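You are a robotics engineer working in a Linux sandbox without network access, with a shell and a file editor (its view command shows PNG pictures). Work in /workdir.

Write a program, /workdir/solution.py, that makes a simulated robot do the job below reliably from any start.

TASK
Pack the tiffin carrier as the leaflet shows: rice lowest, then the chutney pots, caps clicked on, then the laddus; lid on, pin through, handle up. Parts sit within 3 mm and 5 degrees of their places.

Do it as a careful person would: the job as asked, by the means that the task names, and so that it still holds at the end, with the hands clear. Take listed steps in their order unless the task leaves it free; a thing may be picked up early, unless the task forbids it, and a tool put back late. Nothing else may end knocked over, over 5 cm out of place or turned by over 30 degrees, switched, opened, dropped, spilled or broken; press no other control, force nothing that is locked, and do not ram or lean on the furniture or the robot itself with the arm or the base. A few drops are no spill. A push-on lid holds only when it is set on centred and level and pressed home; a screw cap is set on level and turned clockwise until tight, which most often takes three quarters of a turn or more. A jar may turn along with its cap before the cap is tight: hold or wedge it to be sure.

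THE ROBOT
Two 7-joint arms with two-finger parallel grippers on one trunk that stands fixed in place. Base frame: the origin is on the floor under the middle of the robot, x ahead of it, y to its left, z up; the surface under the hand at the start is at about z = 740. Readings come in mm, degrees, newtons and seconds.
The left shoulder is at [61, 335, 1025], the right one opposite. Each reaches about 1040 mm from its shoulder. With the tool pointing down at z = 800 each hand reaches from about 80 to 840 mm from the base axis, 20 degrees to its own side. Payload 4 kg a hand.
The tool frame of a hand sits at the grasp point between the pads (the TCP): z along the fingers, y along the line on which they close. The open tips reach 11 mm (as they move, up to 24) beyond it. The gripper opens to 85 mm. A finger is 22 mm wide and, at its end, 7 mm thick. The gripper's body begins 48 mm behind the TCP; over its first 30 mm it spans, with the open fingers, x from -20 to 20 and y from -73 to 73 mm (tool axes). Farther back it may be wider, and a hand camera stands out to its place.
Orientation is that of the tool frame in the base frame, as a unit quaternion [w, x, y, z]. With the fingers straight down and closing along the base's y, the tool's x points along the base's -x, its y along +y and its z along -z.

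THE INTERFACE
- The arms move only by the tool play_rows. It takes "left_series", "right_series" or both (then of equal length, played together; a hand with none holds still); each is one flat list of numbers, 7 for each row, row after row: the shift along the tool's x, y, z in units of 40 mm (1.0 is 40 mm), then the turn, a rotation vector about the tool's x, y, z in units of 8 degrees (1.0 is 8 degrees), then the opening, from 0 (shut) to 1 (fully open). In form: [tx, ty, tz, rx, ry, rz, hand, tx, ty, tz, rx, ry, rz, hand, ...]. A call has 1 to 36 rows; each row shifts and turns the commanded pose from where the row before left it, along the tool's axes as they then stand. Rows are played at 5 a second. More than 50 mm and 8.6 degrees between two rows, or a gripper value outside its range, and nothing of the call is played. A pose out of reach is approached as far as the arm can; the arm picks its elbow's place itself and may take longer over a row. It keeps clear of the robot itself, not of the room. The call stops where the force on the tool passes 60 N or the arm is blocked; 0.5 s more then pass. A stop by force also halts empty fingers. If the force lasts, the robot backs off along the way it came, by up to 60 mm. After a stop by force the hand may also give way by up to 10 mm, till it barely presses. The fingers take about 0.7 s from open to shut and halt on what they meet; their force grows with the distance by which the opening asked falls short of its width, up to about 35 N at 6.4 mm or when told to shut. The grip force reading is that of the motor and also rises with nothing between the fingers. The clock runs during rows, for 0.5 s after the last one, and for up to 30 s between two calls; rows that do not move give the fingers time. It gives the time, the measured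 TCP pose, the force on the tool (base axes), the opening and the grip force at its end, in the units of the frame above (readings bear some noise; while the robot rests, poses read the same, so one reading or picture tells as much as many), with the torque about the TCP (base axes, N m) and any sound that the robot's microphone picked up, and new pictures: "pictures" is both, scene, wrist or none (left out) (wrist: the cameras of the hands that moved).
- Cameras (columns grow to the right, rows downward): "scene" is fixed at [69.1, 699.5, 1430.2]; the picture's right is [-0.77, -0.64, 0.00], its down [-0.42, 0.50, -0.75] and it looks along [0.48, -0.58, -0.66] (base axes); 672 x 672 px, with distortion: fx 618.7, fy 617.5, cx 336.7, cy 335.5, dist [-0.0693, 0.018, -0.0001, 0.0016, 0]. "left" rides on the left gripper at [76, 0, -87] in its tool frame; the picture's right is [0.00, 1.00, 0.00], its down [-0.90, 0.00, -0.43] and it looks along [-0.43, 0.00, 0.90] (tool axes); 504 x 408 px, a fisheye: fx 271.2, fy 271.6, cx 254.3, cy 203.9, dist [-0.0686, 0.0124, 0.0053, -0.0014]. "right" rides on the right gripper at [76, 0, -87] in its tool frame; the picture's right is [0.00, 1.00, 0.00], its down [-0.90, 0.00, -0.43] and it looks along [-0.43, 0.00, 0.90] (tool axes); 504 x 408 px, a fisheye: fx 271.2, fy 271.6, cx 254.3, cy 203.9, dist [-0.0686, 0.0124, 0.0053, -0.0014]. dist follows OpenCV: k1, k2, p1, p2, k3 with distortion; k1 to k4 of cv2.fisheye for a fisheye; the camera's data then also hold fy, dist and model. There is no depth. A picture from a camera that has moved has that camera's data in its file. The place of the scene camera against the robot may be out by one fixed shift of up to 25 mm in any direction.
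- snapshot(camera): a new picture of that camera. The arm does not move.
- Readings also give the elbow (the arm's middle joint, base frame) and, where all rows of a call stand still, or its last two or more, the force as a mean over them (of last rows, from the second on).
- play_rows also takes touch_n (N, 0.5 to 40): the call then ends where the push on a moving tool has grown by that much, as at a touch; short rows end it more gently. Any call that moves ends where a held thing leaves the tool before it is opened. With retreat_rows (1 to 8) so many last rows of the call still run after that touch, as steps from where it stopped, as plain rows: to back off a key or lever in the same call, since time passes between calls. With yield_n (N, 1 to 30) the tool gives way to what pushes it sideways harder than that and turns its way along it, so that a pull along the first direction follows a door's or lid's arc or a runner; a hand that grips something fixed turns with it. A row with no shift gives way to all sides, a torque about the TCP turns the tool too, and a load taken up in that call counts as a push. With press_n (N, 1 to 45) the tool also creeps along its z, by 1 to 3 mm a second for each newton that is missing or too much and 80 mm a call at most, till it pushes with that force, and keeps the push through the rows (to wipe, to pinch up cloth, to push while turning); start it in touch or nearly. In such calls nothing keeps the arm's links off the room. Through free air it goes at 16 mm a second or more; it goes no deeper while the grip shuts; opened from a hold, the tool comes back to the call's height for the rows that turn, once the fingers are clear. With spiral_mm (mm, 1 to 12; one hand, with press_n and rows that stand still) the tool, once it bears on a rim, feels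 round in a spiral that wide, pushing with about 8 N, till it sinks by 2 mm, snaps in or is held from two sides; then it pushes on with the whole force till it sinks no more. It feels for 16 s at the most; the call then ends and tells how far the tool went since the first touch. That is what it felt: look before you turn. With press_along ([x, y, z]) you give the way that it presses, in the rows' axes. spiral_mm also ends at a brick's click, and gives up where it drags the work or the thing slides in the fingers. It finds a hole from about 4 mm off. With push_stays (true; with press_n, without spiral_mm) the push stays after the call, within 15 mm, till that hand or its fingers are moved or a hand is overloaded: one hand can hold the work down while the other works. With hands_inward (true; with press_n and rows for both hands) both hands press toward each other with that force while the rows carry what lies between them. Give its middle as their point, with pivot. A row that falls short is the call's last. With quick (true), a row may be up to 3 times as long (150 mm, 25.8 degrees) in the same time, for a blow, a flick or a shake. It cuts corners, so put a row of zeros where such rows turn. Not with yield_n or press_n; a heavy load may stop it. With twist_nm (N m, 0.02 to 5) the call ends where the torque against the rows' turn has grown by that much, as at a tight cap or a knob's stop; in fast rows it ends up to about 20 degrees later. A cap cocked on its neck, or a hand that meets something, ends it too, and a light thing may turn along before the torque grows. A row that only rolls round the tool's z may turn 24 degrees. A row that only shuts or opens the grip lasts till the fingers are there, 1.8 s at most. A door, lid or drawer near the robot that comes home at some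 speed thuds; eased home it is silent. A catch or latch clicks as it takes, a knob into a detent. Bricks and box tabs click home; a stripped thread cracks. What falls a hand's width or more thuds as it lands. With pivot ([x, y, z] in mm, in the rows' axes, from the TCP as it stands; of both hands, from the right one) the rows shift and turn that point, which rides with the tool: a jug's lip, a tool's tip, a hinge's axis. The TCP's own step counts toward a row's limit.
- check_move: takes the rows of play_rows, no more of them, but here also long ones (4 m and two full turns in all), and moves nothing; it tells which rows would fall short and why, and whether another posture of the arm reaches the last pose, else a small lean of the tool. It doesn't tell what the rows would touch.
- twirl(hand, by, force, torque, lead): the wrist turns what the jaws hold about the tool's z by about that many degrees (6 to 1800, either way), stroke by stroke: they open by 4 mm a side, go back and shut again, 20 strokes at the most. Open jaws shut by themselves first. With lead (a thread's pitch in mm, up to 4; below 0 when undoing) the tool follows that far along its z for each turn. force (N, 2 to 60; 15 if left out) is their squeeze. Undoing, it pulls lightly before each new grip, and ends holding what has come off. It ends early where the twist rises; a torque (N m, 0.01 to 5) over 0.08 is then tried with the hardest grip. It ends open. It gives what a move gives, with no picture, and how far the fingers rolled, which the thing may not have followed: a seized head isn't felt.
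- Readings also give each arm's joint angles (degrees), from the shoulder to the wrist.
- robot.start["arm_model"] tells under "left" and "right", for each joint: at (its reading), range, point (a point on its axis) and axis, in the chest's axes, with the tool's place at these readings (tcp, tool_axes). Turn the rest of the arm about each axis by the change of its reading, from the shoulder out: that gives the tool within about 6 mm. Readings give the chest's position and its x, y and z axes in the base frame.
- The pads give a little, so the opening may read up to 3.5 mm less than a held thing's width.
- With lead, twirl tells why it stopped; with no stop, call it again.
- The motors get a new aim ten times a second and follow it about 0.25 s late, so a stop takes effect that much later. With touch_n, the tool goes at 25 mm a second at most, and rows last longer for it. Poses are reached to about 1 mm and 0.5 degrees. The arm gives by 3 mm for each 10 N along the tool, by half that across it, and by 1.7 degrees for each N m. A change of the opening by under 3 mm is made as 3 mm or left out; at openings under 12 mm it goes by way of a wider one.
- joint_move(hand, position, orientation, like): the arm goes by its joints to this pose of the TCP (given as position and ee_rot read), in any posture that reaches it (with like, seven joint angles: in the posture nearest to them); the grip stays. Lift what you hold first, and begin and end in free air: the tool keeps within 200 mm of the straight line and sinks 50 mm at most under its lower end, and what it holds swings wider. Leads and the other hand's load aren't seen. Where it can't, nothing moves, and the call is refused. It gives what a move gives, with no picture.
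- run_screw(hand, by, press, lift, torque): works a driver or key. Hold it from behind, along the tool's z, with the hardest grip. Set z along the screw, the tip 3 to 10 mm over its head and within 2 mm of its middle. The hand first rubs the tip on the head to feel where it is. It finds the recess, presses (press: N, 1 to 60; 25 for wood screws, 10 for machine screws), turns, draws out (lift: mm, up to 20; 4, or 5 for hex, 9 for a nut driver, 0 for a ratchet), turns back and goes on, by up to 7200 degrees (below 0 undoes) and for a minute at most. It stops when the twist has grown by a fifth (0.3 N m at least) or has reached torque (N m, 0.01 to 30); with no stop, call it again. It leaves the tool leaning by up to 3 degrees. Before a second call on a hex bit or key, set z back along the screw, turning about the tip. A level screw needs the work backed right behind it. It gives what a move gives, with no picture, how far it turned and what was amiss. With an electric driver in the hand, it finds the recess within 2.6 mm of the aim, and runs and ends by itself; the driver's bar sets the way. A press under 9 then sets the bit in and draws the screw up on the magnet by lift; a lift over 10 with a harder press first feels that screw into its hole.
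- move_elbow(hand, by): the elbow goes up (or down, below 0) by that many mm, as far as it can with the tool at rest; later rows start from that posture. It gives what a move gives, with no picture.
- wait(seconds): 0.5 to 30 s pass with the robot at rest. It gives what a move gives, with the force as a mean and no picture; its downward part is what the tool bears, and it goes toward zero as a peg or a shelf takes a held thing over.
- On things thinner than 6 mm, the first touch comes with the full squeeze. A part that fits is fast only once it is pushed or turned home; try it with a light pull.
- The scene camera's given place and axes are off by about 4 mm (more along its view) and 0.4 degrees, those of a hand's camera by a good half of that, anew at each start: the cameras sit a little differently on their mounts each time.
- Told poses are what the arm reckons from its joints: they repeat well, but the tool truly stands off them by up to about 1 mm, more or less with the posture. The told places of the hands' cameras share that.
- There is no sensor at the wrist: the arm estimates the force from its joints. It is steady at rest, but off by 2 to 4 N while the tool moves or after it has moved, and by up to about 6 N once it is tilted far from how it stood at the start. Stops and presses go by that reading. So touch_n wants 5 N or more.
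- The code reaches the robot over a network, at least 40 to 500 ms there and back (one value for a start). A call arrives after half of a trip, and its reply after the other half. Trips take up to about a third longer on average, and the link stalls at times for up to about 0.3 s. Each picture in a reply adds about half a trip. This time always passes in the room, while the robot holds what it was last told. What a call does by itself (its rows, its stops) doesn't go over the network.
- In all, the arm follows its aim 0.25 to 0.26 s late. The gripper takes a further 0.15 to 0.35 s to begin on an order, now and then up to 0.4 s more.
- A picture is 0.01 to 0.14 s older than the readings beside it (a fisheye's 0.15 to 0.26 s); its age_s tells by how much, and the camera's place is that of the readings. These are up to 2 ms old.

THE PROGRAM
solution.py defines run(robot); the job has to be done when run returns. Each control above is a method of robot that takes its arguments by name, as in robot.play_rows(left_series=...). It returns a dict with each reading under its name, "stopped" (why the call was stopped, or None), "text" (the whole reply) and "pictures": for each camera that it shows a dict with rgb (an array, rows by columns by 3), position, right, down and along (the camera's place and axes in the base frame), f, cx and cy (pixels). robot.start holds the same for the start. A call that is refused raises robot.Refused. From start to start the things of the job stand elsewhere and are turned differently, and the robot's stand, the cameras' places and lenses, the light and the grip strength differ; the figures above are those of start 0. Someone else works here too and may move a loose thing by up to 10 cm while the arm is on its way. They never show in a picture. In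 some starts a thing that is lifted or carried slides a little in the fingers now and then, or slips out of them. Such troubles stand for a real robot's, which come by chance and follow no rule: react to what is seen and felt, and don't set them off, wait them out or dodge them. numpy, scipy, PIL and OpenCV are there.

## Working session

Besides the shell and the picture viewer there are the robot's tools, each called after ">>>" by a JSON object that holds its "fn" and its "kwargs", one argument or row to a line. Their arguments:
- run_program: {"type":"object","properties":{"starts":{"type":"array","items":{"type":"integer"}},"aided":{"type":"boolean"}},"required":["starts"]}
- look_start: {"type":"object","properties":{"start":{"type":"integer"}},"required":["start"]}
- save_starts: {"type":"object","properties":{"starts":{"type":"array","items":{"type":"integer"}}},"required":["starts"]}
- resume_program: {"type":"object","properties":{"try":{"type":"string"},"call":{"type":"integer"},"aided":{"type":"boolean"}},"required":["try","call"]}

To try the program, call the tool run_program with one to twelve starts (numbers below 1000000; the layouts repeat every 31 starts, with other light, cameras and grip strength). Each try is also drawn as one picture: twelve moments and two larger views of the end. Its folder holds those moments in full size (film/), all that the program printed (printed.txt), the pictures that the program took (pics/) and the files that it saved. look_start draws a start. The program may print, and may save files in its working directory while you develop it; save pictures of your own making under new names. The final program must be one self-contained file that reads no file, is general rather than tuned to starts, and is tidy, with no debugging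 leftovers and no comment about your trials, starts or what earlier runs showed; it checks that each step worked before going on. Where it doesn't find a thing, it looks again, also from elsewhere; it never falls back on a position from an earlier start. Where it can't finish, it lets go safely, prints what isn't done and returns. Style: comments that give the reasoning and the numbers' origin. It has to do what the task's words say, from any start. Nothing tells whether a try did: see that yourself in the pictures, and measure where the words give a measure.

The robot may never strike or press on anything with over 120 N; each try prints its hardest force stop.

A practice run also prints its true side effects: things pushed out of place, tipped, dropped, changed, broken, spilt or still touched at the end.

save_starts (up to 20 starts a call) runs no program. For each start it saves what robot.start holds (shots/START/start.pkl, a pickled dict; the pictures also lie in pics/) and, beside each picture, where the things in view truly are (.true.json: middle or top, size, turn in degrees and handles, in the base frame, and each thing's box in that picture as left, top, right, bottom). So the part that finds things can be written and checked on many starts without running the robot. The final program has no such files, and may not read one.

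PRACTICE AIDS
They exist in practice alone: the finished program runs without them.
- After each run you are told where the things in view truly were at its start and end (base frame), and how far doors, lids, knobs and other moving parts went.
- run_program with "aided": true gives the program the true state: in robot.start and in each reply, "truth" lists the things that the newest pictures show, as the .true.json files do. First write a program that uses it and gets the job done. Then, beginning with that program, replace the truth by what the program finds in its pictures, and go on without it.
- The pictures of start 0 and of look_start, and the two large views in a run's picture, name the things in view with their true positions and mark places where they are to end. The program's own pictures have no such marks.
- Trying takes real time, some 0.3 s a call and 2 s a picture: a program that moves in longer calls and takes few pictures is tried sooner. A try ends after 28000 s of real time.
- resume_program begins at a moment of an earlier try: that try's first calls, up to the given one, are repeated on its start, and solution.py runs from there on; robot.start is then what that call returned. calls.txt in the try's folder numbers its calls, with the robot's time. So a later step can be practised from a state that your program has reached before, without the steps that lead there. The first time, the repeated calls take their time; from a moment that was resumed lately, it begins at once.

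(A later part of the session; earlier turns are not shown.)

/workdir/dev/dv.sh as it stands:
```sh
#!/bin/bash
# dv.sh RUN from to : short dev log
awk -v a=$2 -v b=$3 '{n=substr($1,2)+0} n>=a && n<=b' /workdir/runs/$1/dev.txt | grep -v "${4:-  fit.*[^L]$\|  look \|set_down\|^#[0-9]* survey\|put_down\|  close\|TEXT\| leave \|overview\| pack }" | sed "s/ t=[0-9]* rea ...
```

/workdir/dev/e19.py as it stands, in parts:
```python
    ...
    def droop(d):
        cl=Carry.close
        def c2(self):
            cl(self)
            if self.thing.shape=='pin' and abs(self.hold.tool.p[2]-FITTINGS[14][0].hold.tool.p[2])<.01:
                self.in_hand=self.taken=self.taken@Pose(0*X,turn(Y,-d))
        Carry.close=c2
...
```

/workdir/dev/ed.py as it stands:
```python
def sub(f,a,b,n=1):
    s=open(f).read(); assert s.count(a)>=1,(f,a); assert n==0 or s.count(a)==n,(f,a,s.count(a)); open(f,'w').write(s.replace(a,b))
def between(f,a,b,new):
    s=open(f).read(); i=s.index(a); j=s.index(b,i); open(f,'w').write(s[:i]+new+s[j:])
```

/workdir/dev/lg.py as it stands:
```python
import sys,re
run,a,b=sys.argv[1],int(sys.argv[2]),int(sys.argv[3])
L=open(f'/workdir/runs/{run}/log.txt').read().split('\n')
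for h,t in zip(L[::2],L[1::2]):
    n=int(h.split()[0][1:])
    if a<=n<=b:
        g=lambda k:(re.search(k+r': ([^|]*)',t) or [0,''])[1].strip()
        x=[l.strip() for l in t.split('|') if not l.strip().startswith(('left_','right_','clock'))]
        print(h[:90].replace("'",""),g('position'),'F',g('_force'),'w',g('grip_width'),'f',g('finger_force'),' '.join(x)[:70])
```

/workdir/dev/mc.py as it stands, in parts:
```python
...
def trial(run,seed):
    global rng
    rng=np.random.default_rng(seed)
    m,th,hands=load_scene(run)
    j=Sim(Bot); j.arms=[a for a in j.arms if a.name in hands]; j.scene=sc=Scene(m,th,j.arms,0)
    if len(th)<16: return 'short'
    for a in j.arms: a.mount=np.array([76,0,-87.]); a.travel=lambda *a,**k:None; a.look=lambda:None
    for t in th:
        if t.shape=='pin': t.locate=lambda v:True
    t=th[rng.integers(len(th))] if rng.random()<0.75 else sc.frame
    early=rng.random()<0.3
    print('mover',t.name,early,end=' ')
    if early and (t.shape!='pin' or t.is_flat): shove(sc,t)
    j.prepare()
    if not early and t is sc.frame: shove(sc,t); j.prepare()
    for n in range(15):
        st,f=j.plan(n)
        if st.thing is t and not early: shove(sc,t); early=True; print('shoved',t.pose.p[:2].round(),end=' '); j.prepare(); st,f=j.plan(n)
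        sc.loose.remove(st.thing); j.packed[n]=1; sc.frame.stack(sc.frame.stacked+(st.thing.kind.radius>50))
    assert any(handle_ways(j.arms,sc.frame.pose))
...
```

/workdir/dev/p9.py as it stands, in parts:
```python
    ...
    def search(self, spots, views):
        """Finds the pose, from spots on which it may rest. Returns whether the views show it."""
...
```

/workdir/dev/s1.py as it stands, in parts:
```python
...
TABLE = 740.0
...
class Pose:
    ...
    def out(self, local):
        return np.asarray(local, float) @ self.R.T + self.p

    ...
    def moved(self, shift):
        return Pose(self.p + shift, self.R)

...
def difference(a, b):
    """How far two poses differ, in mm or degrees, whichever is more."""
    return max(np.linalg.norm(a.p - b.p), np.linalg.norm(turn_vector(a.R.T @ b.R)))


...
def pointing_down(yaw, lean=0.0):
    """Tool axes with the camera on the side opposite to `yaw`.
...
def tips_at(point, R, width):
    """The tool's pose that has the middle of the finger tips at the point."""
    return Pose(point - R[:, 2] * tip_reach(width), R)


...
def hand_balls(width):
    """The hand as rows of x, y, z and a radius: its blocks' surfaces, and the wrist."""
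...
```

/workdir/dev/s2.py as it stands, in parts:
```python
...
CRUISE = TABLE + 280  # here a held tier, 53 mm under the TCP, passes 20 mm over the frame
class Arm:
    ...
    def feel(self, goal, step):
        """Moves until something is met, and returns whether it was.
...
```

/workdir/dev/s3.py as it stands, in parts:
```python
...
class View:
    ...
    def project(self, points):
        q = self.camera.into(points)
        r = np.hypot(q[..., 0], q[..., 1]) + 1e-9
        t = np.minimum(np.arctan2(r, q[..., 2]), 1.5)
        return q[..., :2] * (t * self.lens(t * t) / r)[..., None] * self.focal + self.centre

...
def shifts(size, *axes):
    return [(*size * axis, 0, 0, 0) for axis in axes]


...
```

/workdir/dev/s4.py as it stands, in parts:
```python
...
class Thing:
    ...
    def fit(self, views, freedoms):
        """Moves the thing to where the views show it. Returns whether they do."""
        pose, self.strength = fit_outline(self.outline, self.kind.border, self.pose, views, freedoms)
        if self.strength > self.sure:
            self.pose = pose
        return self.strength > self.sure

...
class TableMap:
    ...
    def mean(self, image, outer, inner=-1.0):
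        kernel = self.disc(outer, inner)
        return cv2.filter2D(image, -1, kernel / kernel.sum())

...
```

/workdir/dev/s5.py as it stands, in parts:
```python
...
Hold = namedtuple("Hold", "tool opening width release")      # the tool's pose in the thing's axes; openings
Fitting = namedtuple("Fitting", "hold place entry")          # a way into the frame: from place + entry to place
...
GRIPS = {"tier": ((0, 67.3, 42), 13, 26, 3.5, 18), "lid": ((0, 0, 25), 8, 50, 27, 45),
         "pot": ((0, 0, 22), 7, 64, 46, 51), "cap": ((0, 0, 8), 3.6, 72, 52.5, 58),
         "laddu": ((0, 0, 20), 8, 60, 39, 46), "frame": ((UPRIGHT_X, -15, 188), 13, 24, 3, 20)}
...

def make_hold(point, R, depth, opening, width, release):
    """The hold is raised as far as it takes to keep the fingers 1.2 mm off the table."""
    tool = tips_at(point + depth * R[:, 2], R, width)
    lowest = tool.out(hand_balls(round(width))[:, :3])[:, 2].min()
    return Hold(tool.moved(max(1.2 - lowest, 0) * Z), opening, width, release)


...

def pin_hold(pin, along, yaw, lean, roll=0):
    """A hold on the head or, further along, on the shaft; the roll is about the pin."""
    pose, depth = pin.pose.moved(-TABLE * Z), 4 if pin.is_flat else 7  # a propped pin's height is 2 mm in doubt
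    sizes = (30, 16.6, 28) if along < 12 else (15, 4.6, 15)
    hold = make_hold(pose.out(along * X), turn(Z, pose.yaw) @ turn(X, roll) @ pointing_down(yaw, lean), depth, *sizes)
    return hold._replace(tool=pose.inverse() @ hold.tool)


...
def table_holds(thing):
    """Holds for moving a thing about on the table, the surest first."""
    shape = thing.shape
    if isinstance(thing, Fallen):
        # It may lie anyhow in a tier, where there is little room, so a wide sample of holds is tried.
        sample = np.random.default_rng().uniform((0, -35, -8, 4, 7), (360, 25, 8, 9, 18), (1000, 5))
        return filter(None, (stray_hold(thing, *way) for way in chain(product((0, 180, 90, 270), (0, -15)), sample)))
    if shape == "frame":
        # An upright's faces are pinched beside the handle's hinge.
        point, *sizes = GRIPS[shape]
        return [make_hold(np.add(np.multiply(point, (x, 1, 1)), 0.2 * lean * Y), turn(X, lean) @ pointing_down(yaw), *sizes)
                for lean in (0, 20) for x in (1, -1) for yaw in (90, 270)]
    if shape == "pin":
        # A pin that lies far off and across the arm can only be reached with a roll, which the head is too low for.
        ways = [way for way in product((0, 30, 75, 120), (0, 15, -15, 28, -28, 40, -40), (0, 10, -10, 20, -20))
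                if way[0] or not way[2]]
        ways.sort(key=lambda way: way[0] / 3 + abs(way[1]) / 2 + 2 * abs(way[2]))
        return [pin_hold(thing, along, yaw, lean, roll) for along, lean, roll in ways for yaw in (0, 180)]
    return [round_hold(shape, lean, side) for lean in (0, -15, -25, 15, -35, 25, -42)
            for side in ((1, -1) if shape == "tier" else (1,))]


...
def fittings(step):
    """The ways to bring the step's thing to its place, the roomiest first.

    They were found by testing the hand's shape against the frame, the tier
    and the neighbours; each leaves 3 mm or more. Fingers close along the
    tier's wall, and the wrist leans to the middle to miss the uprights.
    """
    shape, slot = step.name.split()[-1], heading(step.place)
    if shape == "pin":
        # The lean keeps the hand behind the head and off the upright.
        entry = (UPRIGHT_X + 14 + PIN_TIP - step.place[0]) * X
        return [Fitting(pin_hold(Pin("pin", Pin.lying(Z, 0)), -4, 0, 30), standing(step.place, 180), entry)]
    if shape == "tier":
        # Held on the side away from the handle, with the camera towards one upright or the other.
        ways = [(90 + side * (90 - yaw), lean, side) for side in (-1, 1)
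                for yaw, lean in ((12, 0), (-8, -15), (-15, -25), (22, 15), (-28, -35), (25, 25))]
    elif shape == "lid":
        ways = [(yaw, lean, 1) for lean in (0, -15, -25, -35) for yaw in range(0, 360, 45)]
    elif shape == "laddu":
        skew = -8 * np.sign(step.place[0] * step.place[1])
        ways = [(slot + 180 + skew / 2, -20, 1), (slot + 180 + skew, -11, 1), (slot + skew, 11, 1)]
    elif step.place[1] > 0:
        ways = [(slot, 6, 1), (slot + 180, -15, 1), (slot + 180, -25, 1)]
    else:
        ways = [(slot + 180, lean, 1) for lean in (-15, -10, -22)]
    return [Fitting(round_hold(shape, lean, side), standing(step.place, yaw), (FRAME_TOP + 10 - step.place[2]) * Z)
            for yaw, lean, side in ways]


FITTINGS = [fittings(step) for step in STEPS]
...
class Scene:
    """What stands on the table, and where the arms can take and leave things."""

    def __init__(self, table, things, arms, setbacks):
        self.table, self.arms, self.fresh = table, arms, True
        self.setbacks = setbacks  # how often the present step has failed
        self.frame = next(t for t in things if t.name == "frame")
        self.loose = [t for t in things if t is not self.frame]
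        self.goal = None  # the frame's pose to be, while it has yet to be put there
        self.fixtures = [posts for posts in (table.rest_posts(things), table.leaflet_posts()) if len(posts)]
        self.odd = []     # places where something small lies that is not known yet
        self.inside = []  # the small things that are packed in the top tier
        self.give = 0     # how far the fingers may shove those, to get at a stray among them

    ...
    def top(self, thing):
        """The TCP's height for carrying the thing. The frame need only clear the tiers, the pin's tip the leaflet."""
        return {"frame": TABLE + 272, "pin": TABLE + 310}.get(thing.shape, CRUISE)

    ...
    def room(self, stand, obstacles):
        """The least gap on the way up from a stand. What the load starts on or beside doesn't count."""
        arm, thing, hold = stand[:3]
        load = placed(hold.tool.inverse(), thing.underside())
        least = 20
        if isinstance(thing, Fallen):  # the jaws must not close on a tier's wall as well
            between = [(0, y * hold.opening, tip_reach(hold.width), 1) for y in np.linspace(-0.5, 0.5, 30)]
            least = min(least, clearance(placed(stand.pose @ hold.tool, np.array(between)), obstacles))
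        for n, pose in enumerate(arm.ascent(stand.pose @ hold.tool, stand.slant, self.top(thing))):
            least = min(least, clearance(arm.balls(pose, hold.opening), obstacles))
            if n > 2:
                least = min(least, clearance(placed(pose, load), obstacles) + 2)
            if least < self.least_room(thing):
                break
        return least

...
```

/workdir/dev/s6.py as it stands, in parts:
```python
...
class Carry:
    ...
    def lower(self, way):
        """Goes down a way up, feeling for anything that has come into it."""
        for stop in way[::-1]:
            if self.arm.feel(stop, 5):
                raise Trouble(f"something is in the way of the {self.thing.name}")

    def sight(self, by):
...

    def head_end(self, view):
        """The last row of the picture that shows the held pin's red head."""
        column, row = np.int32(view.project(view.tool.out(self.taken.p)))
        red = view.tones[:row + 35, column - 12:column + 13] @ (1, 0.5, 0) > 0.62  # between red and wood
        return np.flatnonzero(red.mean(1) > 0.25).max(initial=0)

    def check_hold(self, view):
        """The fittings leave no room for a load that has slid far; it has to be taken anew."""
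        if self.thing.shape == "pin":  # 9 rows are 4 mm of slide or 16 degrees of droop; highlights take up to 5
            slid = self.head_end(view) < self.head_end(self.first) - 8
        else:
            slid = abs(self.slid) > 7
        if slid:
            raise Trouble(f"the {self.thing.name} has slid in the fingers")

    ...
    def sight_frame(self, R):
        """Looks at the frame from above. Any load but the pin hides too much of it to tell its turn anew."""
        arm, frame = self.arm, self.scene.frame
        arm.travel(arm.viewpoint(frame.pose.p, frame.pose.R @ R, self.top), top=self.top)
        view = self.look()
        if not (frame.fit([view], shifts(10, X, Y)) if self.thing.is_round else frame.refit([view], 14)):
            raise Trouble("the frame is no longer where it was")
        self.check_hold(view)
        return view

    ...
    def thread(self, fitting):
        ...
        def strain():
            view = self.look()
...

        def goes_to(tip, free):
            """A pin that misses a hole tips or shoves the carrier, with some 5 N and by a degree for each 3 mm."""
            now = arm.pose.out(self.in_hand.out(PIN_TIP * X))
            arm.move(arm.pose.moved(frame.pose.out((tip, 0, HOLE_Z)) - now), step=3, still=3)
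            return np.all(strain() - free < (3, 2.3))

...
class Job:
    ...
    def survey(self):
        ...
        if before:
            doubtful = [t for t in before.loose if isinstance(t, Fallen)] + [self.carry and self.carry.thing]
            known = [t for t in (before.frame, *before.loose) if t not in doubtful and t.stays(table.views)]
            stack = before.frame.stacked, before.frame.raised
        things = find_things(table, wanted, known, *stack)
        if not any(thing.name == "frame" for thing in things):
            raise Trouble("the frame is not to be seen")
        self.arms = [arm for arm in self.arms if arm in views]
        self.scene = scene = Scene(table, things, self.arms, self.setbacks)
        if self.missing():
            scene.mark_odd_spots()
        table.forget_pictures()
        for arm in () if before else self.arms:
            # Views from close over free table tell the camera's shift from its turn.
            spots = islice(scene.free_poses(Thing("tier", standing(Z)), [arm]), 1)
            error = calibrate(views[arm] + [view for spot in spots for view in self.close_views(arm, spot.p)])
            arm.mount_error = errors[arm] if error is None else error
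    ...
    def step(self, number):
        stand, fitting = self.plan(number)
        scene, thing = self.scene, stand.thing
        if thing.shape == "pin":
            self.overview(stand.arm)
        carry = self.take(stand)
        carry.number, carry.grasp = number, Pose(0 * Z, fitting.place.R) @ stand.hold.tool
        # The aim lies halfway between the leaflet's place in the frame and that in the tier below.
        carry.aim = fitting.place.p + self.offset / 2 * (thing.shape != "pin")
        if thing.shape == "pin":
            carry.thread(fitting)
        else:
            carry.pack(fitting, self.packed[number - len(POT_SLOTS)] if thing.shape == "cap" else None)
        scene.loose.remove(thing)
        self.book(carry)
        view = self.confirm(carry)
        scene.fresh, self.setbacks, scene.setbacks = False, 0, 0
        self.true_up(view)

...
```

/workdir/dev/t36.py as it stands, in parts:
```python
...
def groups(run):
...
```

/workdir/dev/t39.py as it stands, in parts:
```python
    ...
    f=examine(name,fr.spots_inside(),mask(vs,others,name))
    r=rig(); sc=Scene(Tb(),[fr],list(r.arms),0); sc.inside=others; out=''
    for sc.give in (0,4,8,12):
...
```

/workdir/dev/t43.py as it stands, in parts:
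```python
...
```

```bash
cd /workdir/dev; awk '{n=substr($1,2)+0} n>=700 && n<=730' ../runs/036_start27/dev.txt | cut -c1-130; python3 lg.py 036_start27 712 722 | grep -v snapshot | cut -c1-120; sed -n '/^def difference/,/^def /p' s1.py
```

```text
#703   fit pin h88 s0.40 d[0.6 0.3 0. ] e[-0.5  0.2 -0.2]/0.1d 
#707   close w16.7 f26.3 off[ 0.3  0.  -0.6]
#708 thread pin t=1814
#711   look load e[-0.4 -0.4 -0.3]/0.7d w16.4 slid0.0 head0
#711   fit frame h310 s0.35 d[0.9 0.  0. ] e[ 0.  -0.3  0.5]/-0.1d 
#716   look load e[ 0.2  0.  -1.6]/-0.2d w16.4 slid0.0 head0
#716   tipping 0.4 F[0.8 1.8 0. ] pin [184.   -0.2 190. ] yaw0.0 tilt5 ftilt0
#718   look load e[-0.2  0.2 -2.1]/-0.2d w16.4 slid0.0 head0
#718   tipping 2.5 F[ 3.6  1.6 -0.3] pin [179.   2. 191.] yaw1.0 tilt5 ftilt0
#720   look load e[-0.5  0.3 -2.8]/-0.3d w16.4 slid0.0 head0
#720   tipping 5.3 F[ 3.4  1.  -2. ] pin [179.   -0.1 191. ] yaw0.0 tilt5 ftilt0
#723   look load e[-0.4 -0.1 -1.7]/0.1d w16.4 slid0.0 head1
#723   fit frame h312 s0.20 d[0. 0. 0.] e[  0.  -24.3   0.5]/-0.1d FAIL
#723 TROUBLE ['run', 'step', 'h', 'thread'] h312 the frame is no longer where it was
#723 put_down  t=1847
#723 leave pin t=1847
#725   look load e[-0.3 -0.5 -1.9]/0.2d w16.4 slid0.0 head1
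#730   look load e[-0.2  0.7 -2. ]/0.1d w16.4 slid0.0 head0
#712 play_rows {right_series: 20} [571.7, -369.3, 965.9] F [1.9, 0.2, 0.6] w 16.4 f 25.8 
#713 move_elbow {hand: right, by: 150} [571.8, -369.2, 965.4] F [0.9, 0.2, -1.1] w 16.4 f 25.7 right hand out of reach, 
#714 play_rows {right_series: 13} [572.9, -414.2, 947.0] F [1.2, -0.9, -0.5] w 16.4 f 26.1 
#715 play_rows {right_series: 6} [572.7, -406.6, 947.3] F [1.8, -0.8, 0.0] w 16.4 f 25.7 
#717 play_rows {right_series: 11} [571.3, -389.4, 947.8] F [1.7, -3.6, -0.3] w 16.4 f 26.0 
#719 play_rows {right_series: 8} [571.7, -377.3, 947.4] F [1.1, -3.4, -2.0] w 16.4 f 25.5 
#721 play_rows {right_series: 6} [572.4, -413.2, 946.7] F [1.6, 0.5, -0.8] w 16.4 f 25.8 
#722 play_rows {right_series: 21} [564.6, -6.8, 1051.9] F [1.0, 0.4, -1.1] w 16.4 f 25.7 
def difference(a, b):
    """How far two poses differ, in mm or degrees, whichever is more."""
    return max(np.linalg.norm(a.p - b.p), np.linalg.norm(turn_vector(a.R.T @ b.R)))


def standing(p, yaw=0.0):
```

```bash
cd /workdir/dev; python3 - <<'E'
import glob,re,numpy as np
ok=[];bad=[]
for f in sorted(glob.glob('/workdir/runs/03[1-6]*/dev.txt')):
    L=[]
    for l in open(f):
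        m=re.search(r'tipping (\S+) F\[ *(\S+) +(\S+) +(\S+) *\] pin \[ *(\S+) +(\S+) +(\S+) *\]',l)
        if m: L.append([float(x) for x in m.groups()])
    free=None
    for r in L:
        x=r[4]
        if abs(x-184)<2.5 or abs(x-38)<2.5: free=r; k=0; continue
        if free is None: continue
        k+=1; went=free[4]-x
        (ok if went>(15 if k==1 else 25) else bad).append((k,round(r[1]-free[1],1),round(r[0]-free[0],1),went))
a=np.array(ok); print(len(ok),np.percentile(a[:,1],[0,50,90,98,100]),np.percentile(a[:,2],[0,50,90,98,100])); print(bad)
E
```

```text
70 [-1.9   -0.1    1.11   2.548  4.7  ] [-1.1    0.     0.2    2.324  2.5  ]
[(1, 5.1, 2.1, 5.0), (2, -0.2, 1.9, -7.0), (3, 3.9, 2.4, 5.0), (4, -0.1, 1.3, -8.0), (5, 4.5, 2.1, 6.0), (6, -0.6, 1.0, -8.0), (7, 3.3, 2.0, 6.0), (8, -0.8, 0.7, -8.0), (9, 5.2, 1.4, 6.0), (10, -0.3, 2.1, -8.0), (11, 0.7, 2.2, 8.0), (12, -0.2, 2.1, 21.0), (1, 3.8, 2.6, 6.300000000000011), (1, 2.8, 2.1, 5.0), (2, 2.6, 4.9, 5.0), (3, 0.0, 1.4, -3.0), (4, -0.6, -0.1, 16.0)]
```

```bash
cd /workdir/dev; cat > p18.py <<'E'
from ed import *
sub('s6.py','''            """A pin that misses a hole tips or shoves the carrier, with some 5 N and by a degree for each 3 mm."""''',
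'''            """A pin that misses a hole tips the carrier by 2 degrees, with 3 to 5 N. One sign alone may be noise."""''')
sub('s6.py','return np.all(strain() - free < (3, 2.3))','return (strain() - free) @ (1, 1.5) < 4.5')
between('s6.py','    def head_end(','    def check_hold','''    def head_end(self, view, glare=np.inf):
        """The last row of the picture that shows the held pin's red head, or anything brighter than the glare."""
        column, row = np.int32(view.project(view.tool.out(self.taken.p)))
        tones = view.tones[:row + 35, column - 12:column + 13]
        head = (tones @ (1, 0.5, 0) > 0.62) | (tones[..., 2] > glare)  # 0.62 lies between red and wood
        return np.flatnonzero(head.mean(1) > 0.25).max(initial=0)

''')
sub('s6.py','''  # 9 rows are 4 mm of slide or 16 degrees of droop; highlights take up to 5
            slid = self.head_end(view) < self.head_end(self.first) - 8''','''  # 9 rows are 4 mm of slide or 16 degrees of droop; a highlight bleaches the red
            slid = self.head_end(view, 0.5) < self.head_end(self.first) - 8''')
sub('s6.py','frame.fit([view], shifts(10, X, Y))','frame.fit([view], shifts(4, X, Y))')
sub('s6.py','''Any load but the pin hides too much of it to tell its turn anew."""''','''Past any load but the pin, too little shows for more than a fine correction."""''')
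sub('s6.py','''            if self.arm.feel(stop, 5):
''','''            if self.arm.feel(stop, 5):
                self.scene.touches.append(self.arm.pose)
''')
sub('s5.py','''        self.setbacks = setbacks  # how often the present step has failed
''','''        self.setbacks = setbacks  # how often the present step has failed
        self.touches = touches    # tool poses at which the hand has met something unforeseen in that step
''')
sub('s5.py','def __init__(self, table, things, arms, setbacks):','def __init__(self, table, things, arms, setbacks, touches):')
sub('s5.py','''            if n > 2:
''','''            if any(difference(pose, touch) < 13 for touch in self.touches):  # the poses lie 25 mm apart
                return 0
            if n > 2:
''')
sub('s6.py','Scene(table, things, self.arms, self.setbacks)','Scene(table, things, self.arms, self.setbacks, before.touches if before else [])')
sub('s6.py','scene.fresh, self.setbacks, scene.setbacks = False, 0, 0','scene.fresh, scene.touches, scene.setbacks, self.setbacks = False, [], 0, 0')
between('s5.py','def make_hold(','def pin_hold','''def make_hold(point, R, depth, opening, width, release, floor=1.2):
    """The hold is raised as far as it takes to keep the fingers above a floor."""
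    tool = tips_at(point + depth * R[:, 2], R, width)
    lowest = tool.out(hand_balls(round(width))[:, :3])[:, 2].min()
    return Hold(tool.moved(max(floor - lowest, 0) * Z), opening, width, release)


def round_hold(name, lean, side=1):
    point, *sizes = GRIPS[name.split()[-1]]
    floor = 34 if name == "rice tier" else 1.2  # the rice comes up to 31 mm
    return make_hold(np.multiply(point, (1, side, 1)), pointing_down(0, lean), *sizes, floor)


''')
sub('s5.py','[round_hold(shape, lean, side) for lean','[round_hold(thing.name, lean, side) for lean')
sub('s5.py','Fitting(round_hold(shape, lean, side)','Fitting(round_hold(step.name, lean, side)')
sub('s5.py','''{"frame": TABLE + 272, "pin": TABLE + 310}.get(thing.shape, CRUISE)''','''{"frame": TABLE + 272, "rice tier": CRUISE + 8, "pin": TABLE + 310}.get(thing.name, CRUISE)''')
sub('s5.py','''"""The TCP's height for carrying the thing. The frame need only clear the tiers, the pin's tip the leaflet."""''','''"""The TCP's height for carrying. The frame need only clear the tiers; rice hangs lower; the pin may droop."""''')
E
python3 p18.py; sed -i 's/Scene(m,th,j.arms,0)/Scene(m,th,j.arms,0,[])/' sim.py mc.py; sed -i 's/list(r.arms),0)/list(r.arms),0,[])/' t39.py t43.py; python3 lint.py; python3 sim.py 036_start29 036_start27 036_start28 036_start24 035_start23; grep -n "head_end" dbg.py | head -2 | cut -c1-60; grep -c . ../runs/036_start*/printed.txt; python3 - <<'E'
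from sim import *
for f in FITTINGS[0]: print(f.hold.tool.p.round(1),end=' ')
E
```

```text
undefined set()
unused {'_'}
self attrs set()
lines 2278 long [846, 1674, 2000]
036_start29 16: [frame l0r20 [646.  76.]>[465.  95.] by -50] 5s [laddu r25sr14 [529.  13.]>[ 525. -142.]] H ['l'] 9s
036_start27 16: [frame r0r20 [ 548. -117.]>[ 570. -115.] by 80] 1s [pin r0r20 [ 768. -232.]>[ 546. -457.]] H ['r'] 2s
036_start28 16: [frame r0r20 [549. -77.]>[540. -70.] by -90] 1s [green pot r25r20 [ 876. -175.]>[ 567. -310.]] [pin r0r20 [ 652. -375.]>[ 567. -310.]] H ['r'] 2s
036_start24 16: [frame l0r20 [603.  45.]>[570.  50.] by 10] 3s H ['l'] 4s
035_start23 16: [pin r0r15 [ 707. -261.]>[ 567. -394.]] [frame l0r20 [599.  65.]>[570.  50.] by 0] 2s [laddu r25r10 [817.  17.]>[ 546. -205.]] H ['l'] 3s
73:_wrap(Carry,'look',lambda s,a,r:f"load {_err(s.thing,r.tr
../runs/036_start11/printed.txt:10
../runs/036_start12/printed.txt:3
../runs/036_start24/printed.txt:1
../runs/036_start27/printed.txt:4
../runs/036_start28/printed.txt:2
../runs/036_start29/printed.txt:12
[  0.  -67.3  58.5] [  3.  -67.3  60.5] [  4.8 -67.3  60.8] [ -3.  -67.3  60.5] [  6.6 -67.3  60.4] [ -4.8 -67.3  60.8] [ 0.  67.3 58.5] [ 3.  67.3 60.5] [ 4.8 67.3 60.8] [-3.  67.3 60.5] [ 6.6 67.3 60.4] [-4.8 67.3 60.8] 
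```

View /workdir/runs/036_start24/film.png

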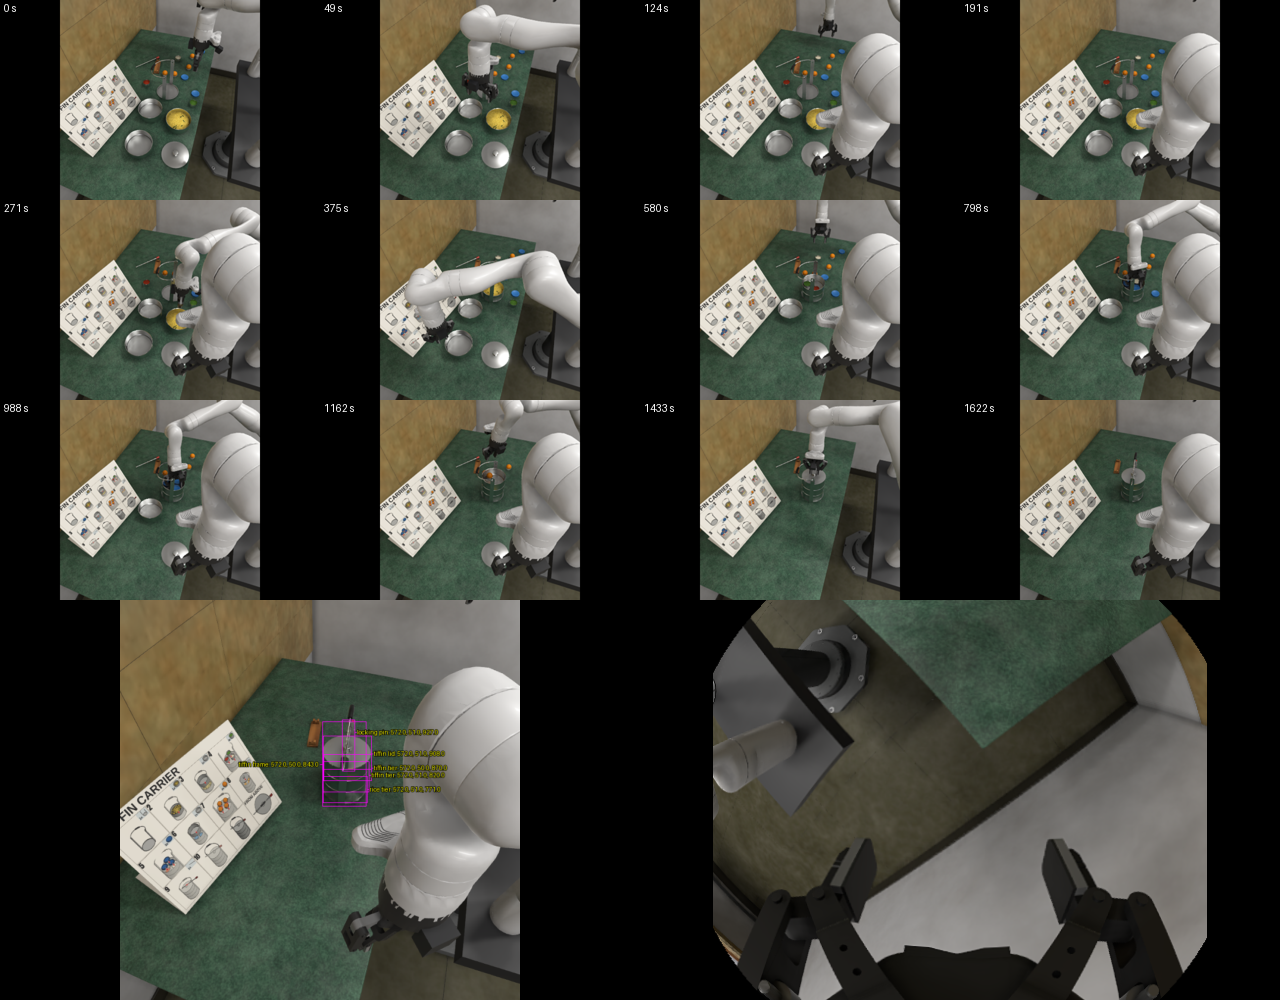

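```bash
cd /workdir/dev; bash mk2.sh s1.py s2.py s3.py s4.py s5.py s6.py dbg.py
rm -f ../runs/02[0-4]*/v*.pkl.bak
```

```text
(no output)
```

>>> {"fn": "run_program", "kwargs": {
  "starts": [29,14,16,17,21,25],
  "aided": true
}}

```text
start 29: the program ran to its end; ended at 3186 s after 1153 calls; force stops 0; side effects: none; picture: runs/037_start29/film.png
truly, at the start (base frame, mm): tiffin frame middle [646.0, 75.0, 843.0], turned -2.0 degrees; rice tier middle [459.0, 258.0, 767.0], turned -85.0 degrees; tiffin tier middle [642.0, 275.0, 767.0], turned -78.0 degrees; tiffin tier middle [646.0, 454.0, 767.0], turned -85.0 degrees; chutney pot middle [383.0, -6.0, 755.0], turned 175.0 degrees; chutney pot middle [628.0, -272.0, 755.0], turned -36.0 degrees; chutney pot middle [540.0, -171.0, 755.0], turned -51.0 degrees; laddu middle [515.0, -69.0, 759.0], turned 32.0 degrees; laddu middle [738.0, -62.0, 759.0], turned -150.0 degrees; laddu middle [529.0, 13.0, 759.0], turned -83.0 degrees; laddu middle [665.0, -350.0, 759.0], turned 2.0 degrees; tiffin lid middle [459.0, 509.0, 755.0], turned -109.0 degrees; locking pin middle [752.0, -198.0, 746.0], turned -129.0 degrees; blue pot cap middle [531.0, -270.0, 745.0], turned -130.0 degrees; blue pot cap middle [448.0, -158.0, 745.0], turned -87.0 degrees; blue pot cap middle [579.0, -405.0, 745.0], turned -54.0 degrees
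truly, at the end (base frame, mm): tiffin frame middle [467.0, 99.0, 843.0], turned -53.0 degrees; rice tier middle [467.0, 98.0, 771.0], turned 125.0 degrees; tiffin tier middle [467.0, 97.0, 820.0], turned 9.0 degrees; tiffin tier middle [467.0, 99.0, 870.0], turned 72.0 degrees; tiffin lid middle [467.0, 98.0, 908.0], turned 117.0 degrees; locking pin middle [467.0, 98.0, 927.0], turned -52.0 degrees
the tier is no longer where it was
the frame is no longer where it was
the frame is no longer where it was
the frame is no longer where it was
the frame is no longer where it was
the frame is no longer where it was
the frame is no longer where it was
ric0.0 tie1.0 gre0.5 red1.3 whi0.2 cap0.6 cap1.1 cap1.5 tie1.4 lad0.9 lad0.3 lad0.7 lad1.3 lid0.0 pin0.0 real 2472s

start 14: the program ran to its end; ended at 2082 s after 778 calls; force stops 0; side effects: none; picture: runs/037_start14/film.png
truly, at the start (base frame, mm): tiffin frame middle [605.0, 113.0, 843.0], turned -95.0 degrees; rice tier middle [537.0, 300.0, 767.0], turned -96.0 degrees; tiffin tier middle [717.0, 287.0, 767.0], turned -87.0 degrees; tiffin tier middle [714.0, 478.0, 767.0], turned -97.0 degrees; chutney pot middle [742.0, 30.0, 755.0], turned 118.0 degrees; chutney pot middle [782.0, -285.0, 755.0], turned -126.0 degrees; chutney pot middle [589.0, -252.0, 755.0], turned 51.0 degrees; laddu middle [536.0, -8.0, 759.0], turned 88.0 degrees; laddu middle [889.0, -102.0, 759.0], turned 13.0 degrees; laddu middle [586.0, -81.0, 759.0], turned -51.0 degrees; laddu middle [701.0, -280.0, 759.0], turned 161.0 degrees; tiffin lid middle [500.0, 562.0, 755.0], turned 50.0 degrees; locking pin middle [507.0, -190.0, 746.0], turned -92.0 degrees; blue pot cap middle [458.0, -68.0, 745.0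], turned -60.0 degrees; blue pot cap middle [595.0, -350.0, 745.0], turned 28.0 degrees; blue pot cap middle [458.0, -249.0, 745.0], turned -158.0 degrees
truly, at the end (base frame, mm): tiffin frame middle [527.0, 111.0, 843.0], turned -74.0 degrees; rice tier middle [529.0, 112.0, 770.0], turned 104.0 degrees; tiffin tier middle [528.0, 112.0, 870.0], turned 7.0 degrees; tiffin tier middle [528.0, 112.0, 820.0], turned -40.0 degrees; tiffin lid middle [528.0, 112.0, 908.0], turned 119.0 degrees; locking pin middle [528.0, 111.0, 927.0], turned -74.0 degrees
something is in the way of the tier
the right arm was stopped in row 7 (right hand): the held thing left the tool
ric0.0 tie0.0 gre0.5 red1.4 whi1.5 cap0.6 cap1.2 cap0.6 tie1.0 lad1.2 lad0.4 lad1.2 lad0.4 lid1.0 pin1.4 real 1840s

start 16: the program ran to its end; ended at 2049 s after 736 calls; force stops 0; side effects: none; picture: runs/037_start16/film.png
truly, at the start (base frame, mm): tiffin frame middle [519.0, 59.0, 843.0], turned -70.0 degrees; rice tier middle [454.0, 268.0, 767.0], turned -137.0 degrees; tiffin tier middle [645.0, 270.0, 767.0], turned -84.0 degrees; tiffin tier middle [667.0, 453.0, 767.0], turned -100.0 degrees; chutney pot middle [702.0, -223.0, 755.0], turned -49.0 degrees; chutney pot middle [657.0, 76.0, 755.0], turned -163.0 degrees; chutney pot middle [478.0, -111.0, 755.0], turned 34.0 degrees; laddu middle [500.0, -201.0, 759.0], turned -53.0 degrees; laddu middle [564.0, -374.0, 759.0], turned 15.0 degrees; laddu middle [590.0, -97.0, 759.0], turned -96.0 degrees; laddu middle [658.0, -308.0, 759.0], turned 83.0 degrees; tiffin lid middle [428.0, 546.0, 755.0], turned -168.0 degrees; locking pin middle [780.0, 13.0, 746.0], turned 55.0 degrees; blue pot cap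 middle [600.0, -224.0, 745.0], turned 110.0 degrees; blue pot cap middle [469.0, -286.0, 745.0], turned 34.0 degrees; blue pot cap middle [461.0, -404.0, 745.0], turned -3.0 degrees
truly, at the end (base frame, mm): tiffin frame middle [511.0, 51.0, 843.0], turned -70.0 degrees; tiffin tier middle [512.0, 52.0, 870.0], turned 90.0 degrees; tiffin lid middle [512.0, 51.0, 908.0], turned -94.0 degrees; locking pin middle [512.0, 51.0, 927.0], turned -70.0 degrees
not found: lid
the right arm was stopped in row 6 (right hand): the held thing left the tool
ric0.0 tie1.0 gre0.9 red2.7 whi2.0 cap0.9 cap1.8 cap1.2 tie1.4 lad0.9 lad0.8 lad1.1 lad1.3 lid1.0 pin1.0 real 1798s

start 17: the program ran to its end; ended at 2134 s after 844 calls; force stops 0; side effects: none; picture: runs/037_start17/film.png
truly, at the start (base frame, mm): tiffin frame middle [482.0, 83.0, 843.0], turned -17.0 degrees; rice tier middle [459.0, 300.0, 767.0], turned -111.0 degrees; tiffin tier middle [717.0, 97.0, 767.0], turned -168.0 degrees; tiffin tier middle [656.0, 384.0, 767.0], turned 114.0 degrees; chutney pot middle [523.0, -50.0, 755.0], turned -90.0 degrees; chutney pot middle [485.0, -346.0, 755.0], turned 149.0 degrees; chutney pot middle [477.0, -161.0, 755.0], turned 49.0 degrees; laddu middle [658.0, 236.0, 759.0], turned 46.0 degrees; laddu middle [581.0, -110.0, 759.0], turned -167.0 degrees; laddu middle [583.0, -342.0, 759.0], turned 39.0 degrees; laddu middle [590.0, -224.0, 759.0], turned 80.0 degrees; tiffin lid middle [461.0, 526.0, 755.0], turned 19.0 degrees; locking pin middle [809.0, -94.0, 746.0], turned 128.0 degrees; blue pot cap middle [439.0, -73.0, 745.0], turned -16.0 degrees; blue pot cap middle [674.0, -364.0, 745.0], turned 173.0 degrees; blue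 pot cap middle [437.0, -257.0, 745.0], turned 92.0 degrees
truly, at the end (base frame, mm): tiffin frame middle [478.0, 94.0, 843.0], turned -57.0 degrees; rice tier middle [479.0, 95.0, 770.0], turned -134.0 degrees; tiffin tier middle [477.0, 93.0, 820.0], turned -151.0 degrees; tiffin lid middle [478.0, 95.0, 908.0], turned 105.0 degrees; locking pin middle [477.0, 95.0, 927.0], turned -57.0 degrees
the white pot is no longer where it was
the left arm was stopped in row 12 (left hand): the held thing left the tool
ric1.4 tie1.4 gre1.4 red0.7 whi1.8 cap1.2 cap0.7 cap0.5 tie0.0t2 lad0.9 lad1.1 lad1.2 lad1.3 lid1.0 pin0.0 real 1851s

start 21: the program ran to its end; ended at 2210 s after 927 calls; force stops 0; side effects: none; picture: runs/037_start21/film.png
truly, at the start (base frame, mm): tiffin frame middle [659.0, 60.0, 843.0], turned 93.0 degrees; rice tier middle [521.0, 257.0, 767.0], turned -89.0 degrees; tiffin tier middle [700.0, 238.0, 767.0], turned -84.0 degrees; tiffin tier middle [704.0, 411.0, 767.0], turned -91.0 degrees; chutney pot middle [563.0, -83.0, 755.0], turned -44.0 degrees; chutney pot middle [603.0, -194.0, 755.0], turned -79.0 degrees; chutney pot middle [715.0, -361.0, 755.0], turned 85.0 degrees; laddu middle [834.0, -136.0, 759.0], turned 31.0 degrees; laddu middle [531.0, 63.0, 759.0], turned 129.0 degrees; laddu middle [501.0, -308.0, 759.0], turned 160.0 degrees; laddu middle [860.0, -249.0, 759.0], turned -15.0 degrees; tiffin lid middle [496.0, 480.0, 755.0], turned 56.0 degrees; locking pin middle [864.0, 5.0, 746.0], turned 141.0 degrees; blue pot cap middle [471.0, -77.0, 745.0], turned -81.0 degrees; blue pot cap middle [583.0, -295.0, 745.0], turned -92.0 degrees; blue pot cap middle [469.0, -186.0, 745.0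], turned -162.0 degrees
truly, at the end (base frame, mm): tiffin frame middle [629.0, -40.0, 843.0], turned -86.0 degrees; rice tier middle [628.0, -40.0, 770.0], turned -164.0 degrees; tiffin tier middle [628.0, -38.0, 870.0], turned 11.0 degrees; tiffin tier middle [630.0, -40.0, 820.0], turned -21.0 degrees; tiffin lid middle [629.0, -39.0, 908.0], turned 53.0 degrees; locking pin middle [629.0, -40.0, 927.0], turned -85.0 degrees
the right arm was stopped in row 7 (right hand): the held thing left the tool
the lid is no longer where it was
the left arm was stopped in row 18 (left hand): the held thing left the tool
the left arm was stopped in row 14 (left hand): the held thing left the tool
ric1.4 tie1.0 gre1.5 red0.8 whi1.3 cap1.5 cap0.6 cap1.0 tie2.0 lad0.3 lad2.2 lad0.8 lad1.2 lid0.0 pin0.0 real 1877s

start 25: the program ran to its end; ended at 1366 s after 545 calls; force stops 0; side effects: none; picture: runs/037_start25/film.png
truly, at the start (base frame, mm): tiffin frame middle [493.0, -507.0, 843.0], turned 26.0 degrees; rice tier middle [539.0, -266.0, 767.0], turned -133.0 degrees; tiffin tier middle [664.0, -398.0, 767.0], turned -148.0 degrees; tiffin tier middle [837.0, -277.0, 767.0], turned -126.0 degrees; chutney pot middle [612.0, -609.0, 755.0], turned -1.0 degrees; chutney pot middle [148.0, -733.0, 755.0], turned 80.0 degrees; chutney pot middle [341.0, -428.0, 755.0], turned -167.0 degrees; laddu middle [295.0, -651.0, 759.0], turned 150.0 degrees; laddu middle [203.0, -678.0, 759.0], turned -140.0 degrees; laddu middle [561.0, -769.0, 759.0], turned -28.0 degrees; laddu middle [219.0, -793.0, 759.0], turned -172.0 degrees; tiffin lid middle [683.0, -145.0, 755.0], turned -142.0 degrees; locking pin middle [366.0, -698.0, 762.0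], turned -128.0 degrees; blue pot cap middle [430.0, -365.0, 745.0], turned -77.0 degrees; blue pot cap middle [95.0, -666.0, 745.0], turned 169.0 degrees; blue pot cap middle [232.0, -553.0, 745.0], turned 119.0 degrees
truly, at the end (base frame, mm): tiffin frame middle [496.0, -505.0, 843.0], turned 96.0 degrees; rice tier middle [497.0, -505.0, 770.0], turned -120.0 degrees; tiffin tier middle [495.0, -505.0, 870.0], turned 153.0 degrees; tiffin tier middle [496.0, -506.0, 820.0], turned 65.0 degrees; tiffin lid middle [495.0, -505.0, 908.0], turned 2.0 degrees; locking pin middle [496.0, -503.0, 927.0], turned 97.0 degrees; tiffin handle middle [497.0, -505.0, 1025.0], turned to 0.8 degrees (shut -100.0, open 0.0); pin rest middle [366.0, -699.0, 752.0], turned -128.0 degrees
truly, parts that move: tiffin handle turns from -100 (shut) to 0 (open) degrees: 0.8 at the start, 0.8 to 0.8 on the way, 0.8 at the end
ric1.0 tie1.0 gre0.4 red1.6 whi1.8 cap1.2 cap0.7 cap1.2 tie0.0 lad1.6 lad0.9 lad1.8 lad0.2 lid0.0 pin1.0 real 1259s
```

```bash
cd /workdir/dev; ./dv.sh 037_start29 0 1200 | grep -B2 TROUBLE | cut -c1-125; echo; awk '{n=substr($1,2)+0} 1' ../runs/037_start14/dev.txt | grep -B5 "way of the tier" | cut -c1-125; echo; grep "inspect 8" ../runs/037_start17/dev.txt | cut -c1-120; grep -h "inspect 3 \|inspect 6 " ../runs/037_start16/dev.txt | cut -c1-100 | head -8
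```

```text
#101 take tier  right [642.9 275.7] lean25 
#107   fit tier h112 s0.02 d[0. 0. 0.] e[12.1 66.1 -0.5] FAIL
#107 TROUBLE _t.reach h112 the tier is no longer where it was
--
#249   inspect 4 seen[1.  0.9] TRUE white pot off[0.5 0.8] foot0.0 tilt0
#251 take cap  left [ 448.2 -157.6] lean6 
#279 TROUBLE shift_to.h h87 the cap finds nothing to stand on
--
#615 take lid  left [459.7 509.8] lean0 
#629   fit frame h279 s0.19 d[0. 0. 0.] e[-0.   0.3  0.5]/-0.2d FAIL
#629 TROUBLE h.pack h279 the frame is no longer where it was
--
#708 take lid  left [525.7 508.8] lean0 
#722   fit frame h281 s0.18 d[0. 0. 0.] e[-0.2  0.5  0.5]/-0.3d FAIL
#722 TROUBLE h.pack h281 the frame is no longer where it was
--
#779 take lid  left [525.3 509.4] lean0 
#793   fit frame h279 s0.18 d[0. 0. 0.] e[-0.3  0.3  0.5]/-0.2d FAIL
#793 TROUBLE h.pack h279 the frame is no longer where it was
--
#850 take lid  left [525.8 509.3] lean0 
#864   fit frame h279 s0.18 d[0. 0. 0.] e[-0.2  0.3  0.5]/-0.2d FAIL
#864 TROUBLE h.pack h279 the frame is no longer where it was
--
#923 take lid  left [525.  508.9] lean0 
#937   fit frame h279 s0.18 d[0. 0. 0.] e[-0.1  0.4  0.5]/-0.1d FAIL
#937 TROUBLE h.pack h279 the frame is no longer where it was
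--
#994 take lid  left [525.7 509.5] lean0 
#1008   fit frame h281 s0.18 d[0. 0. 0.] e[-0.2  0.5  0.5]/-0.4d FAIL
#1008 TROUBLE h.pack h281 the frame is no longer where it was

#122   fit frame h280 s0.36 d[-0.5  0.5  0. ] e[-0.3  1.1  0.5]/0.2d 
#125   look load e[-0.6  0.4  3.9] w2.8 slid0.0
#128   set_down [ 0.5 -0.3  4. ] EARLY
#131   look load e[ 0.2 -0.1  4.4] w2.8 slid0.0
#131   fit frame h279 s0.35 d[-0.2  0.   0. ] e[-0.5  1.1  0.5]/0.2d 
#135 TROUBLE ['run', 'step', 'h', 'pack'] h252 something is in the way of the tier

#583   inspect 8 seen[-1.4  1.6] TRUE tier off[-2.   2.5] foot-2.6 tilt3
#583   inspect 8 seen[-1.4  1.6] TRUE tier off[-2.   2.5] foot-2.6 tilt3
#594   inspect 8 seen[0.7 1.2] TRUE tier off[1.1 1.7] foot-2.6 tilt2
#605   inspect 8 seen[-0.   0.1] TRUE tier off[0. 0.] foot-0.6 tilt2
#269   inspect 3 seen[-1.6  0.9] TRUE red pot off[-2.1  1.8] foot0.0 tilt0
#269   inspect 3 seen[-1.7  0.7] TRUE red pot off[-2.1  1.8] foot0.0 tilt0
#293   inspect 3 seen[-1.7  1.2] TRUE red pot off[-2.1  1.8] foot0.0 tilt0
#328   inspect 3 seen[-1.9  1.5] TRUE red pot off[-2.1  1.8] foot0.0 tilt0
#362   inspect 6 seen[-1.2  0.7] TRUE cap off[-1.1  1.4] foot0.0 tilt0
#362   inspect 6 seen[-1.3  0.7] TRUE cap off[-1.1  1.4] foot0.0 tilt0
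#404   inspect 6 seen[-0.8  1.1] TRUE cap off[-1.1  1.4] foot0.0 tilt0
#415   inspect 6 seen[-0.5  0.9] TRUE cap off[-1.1  1.4] foot0.0 tilt0
```

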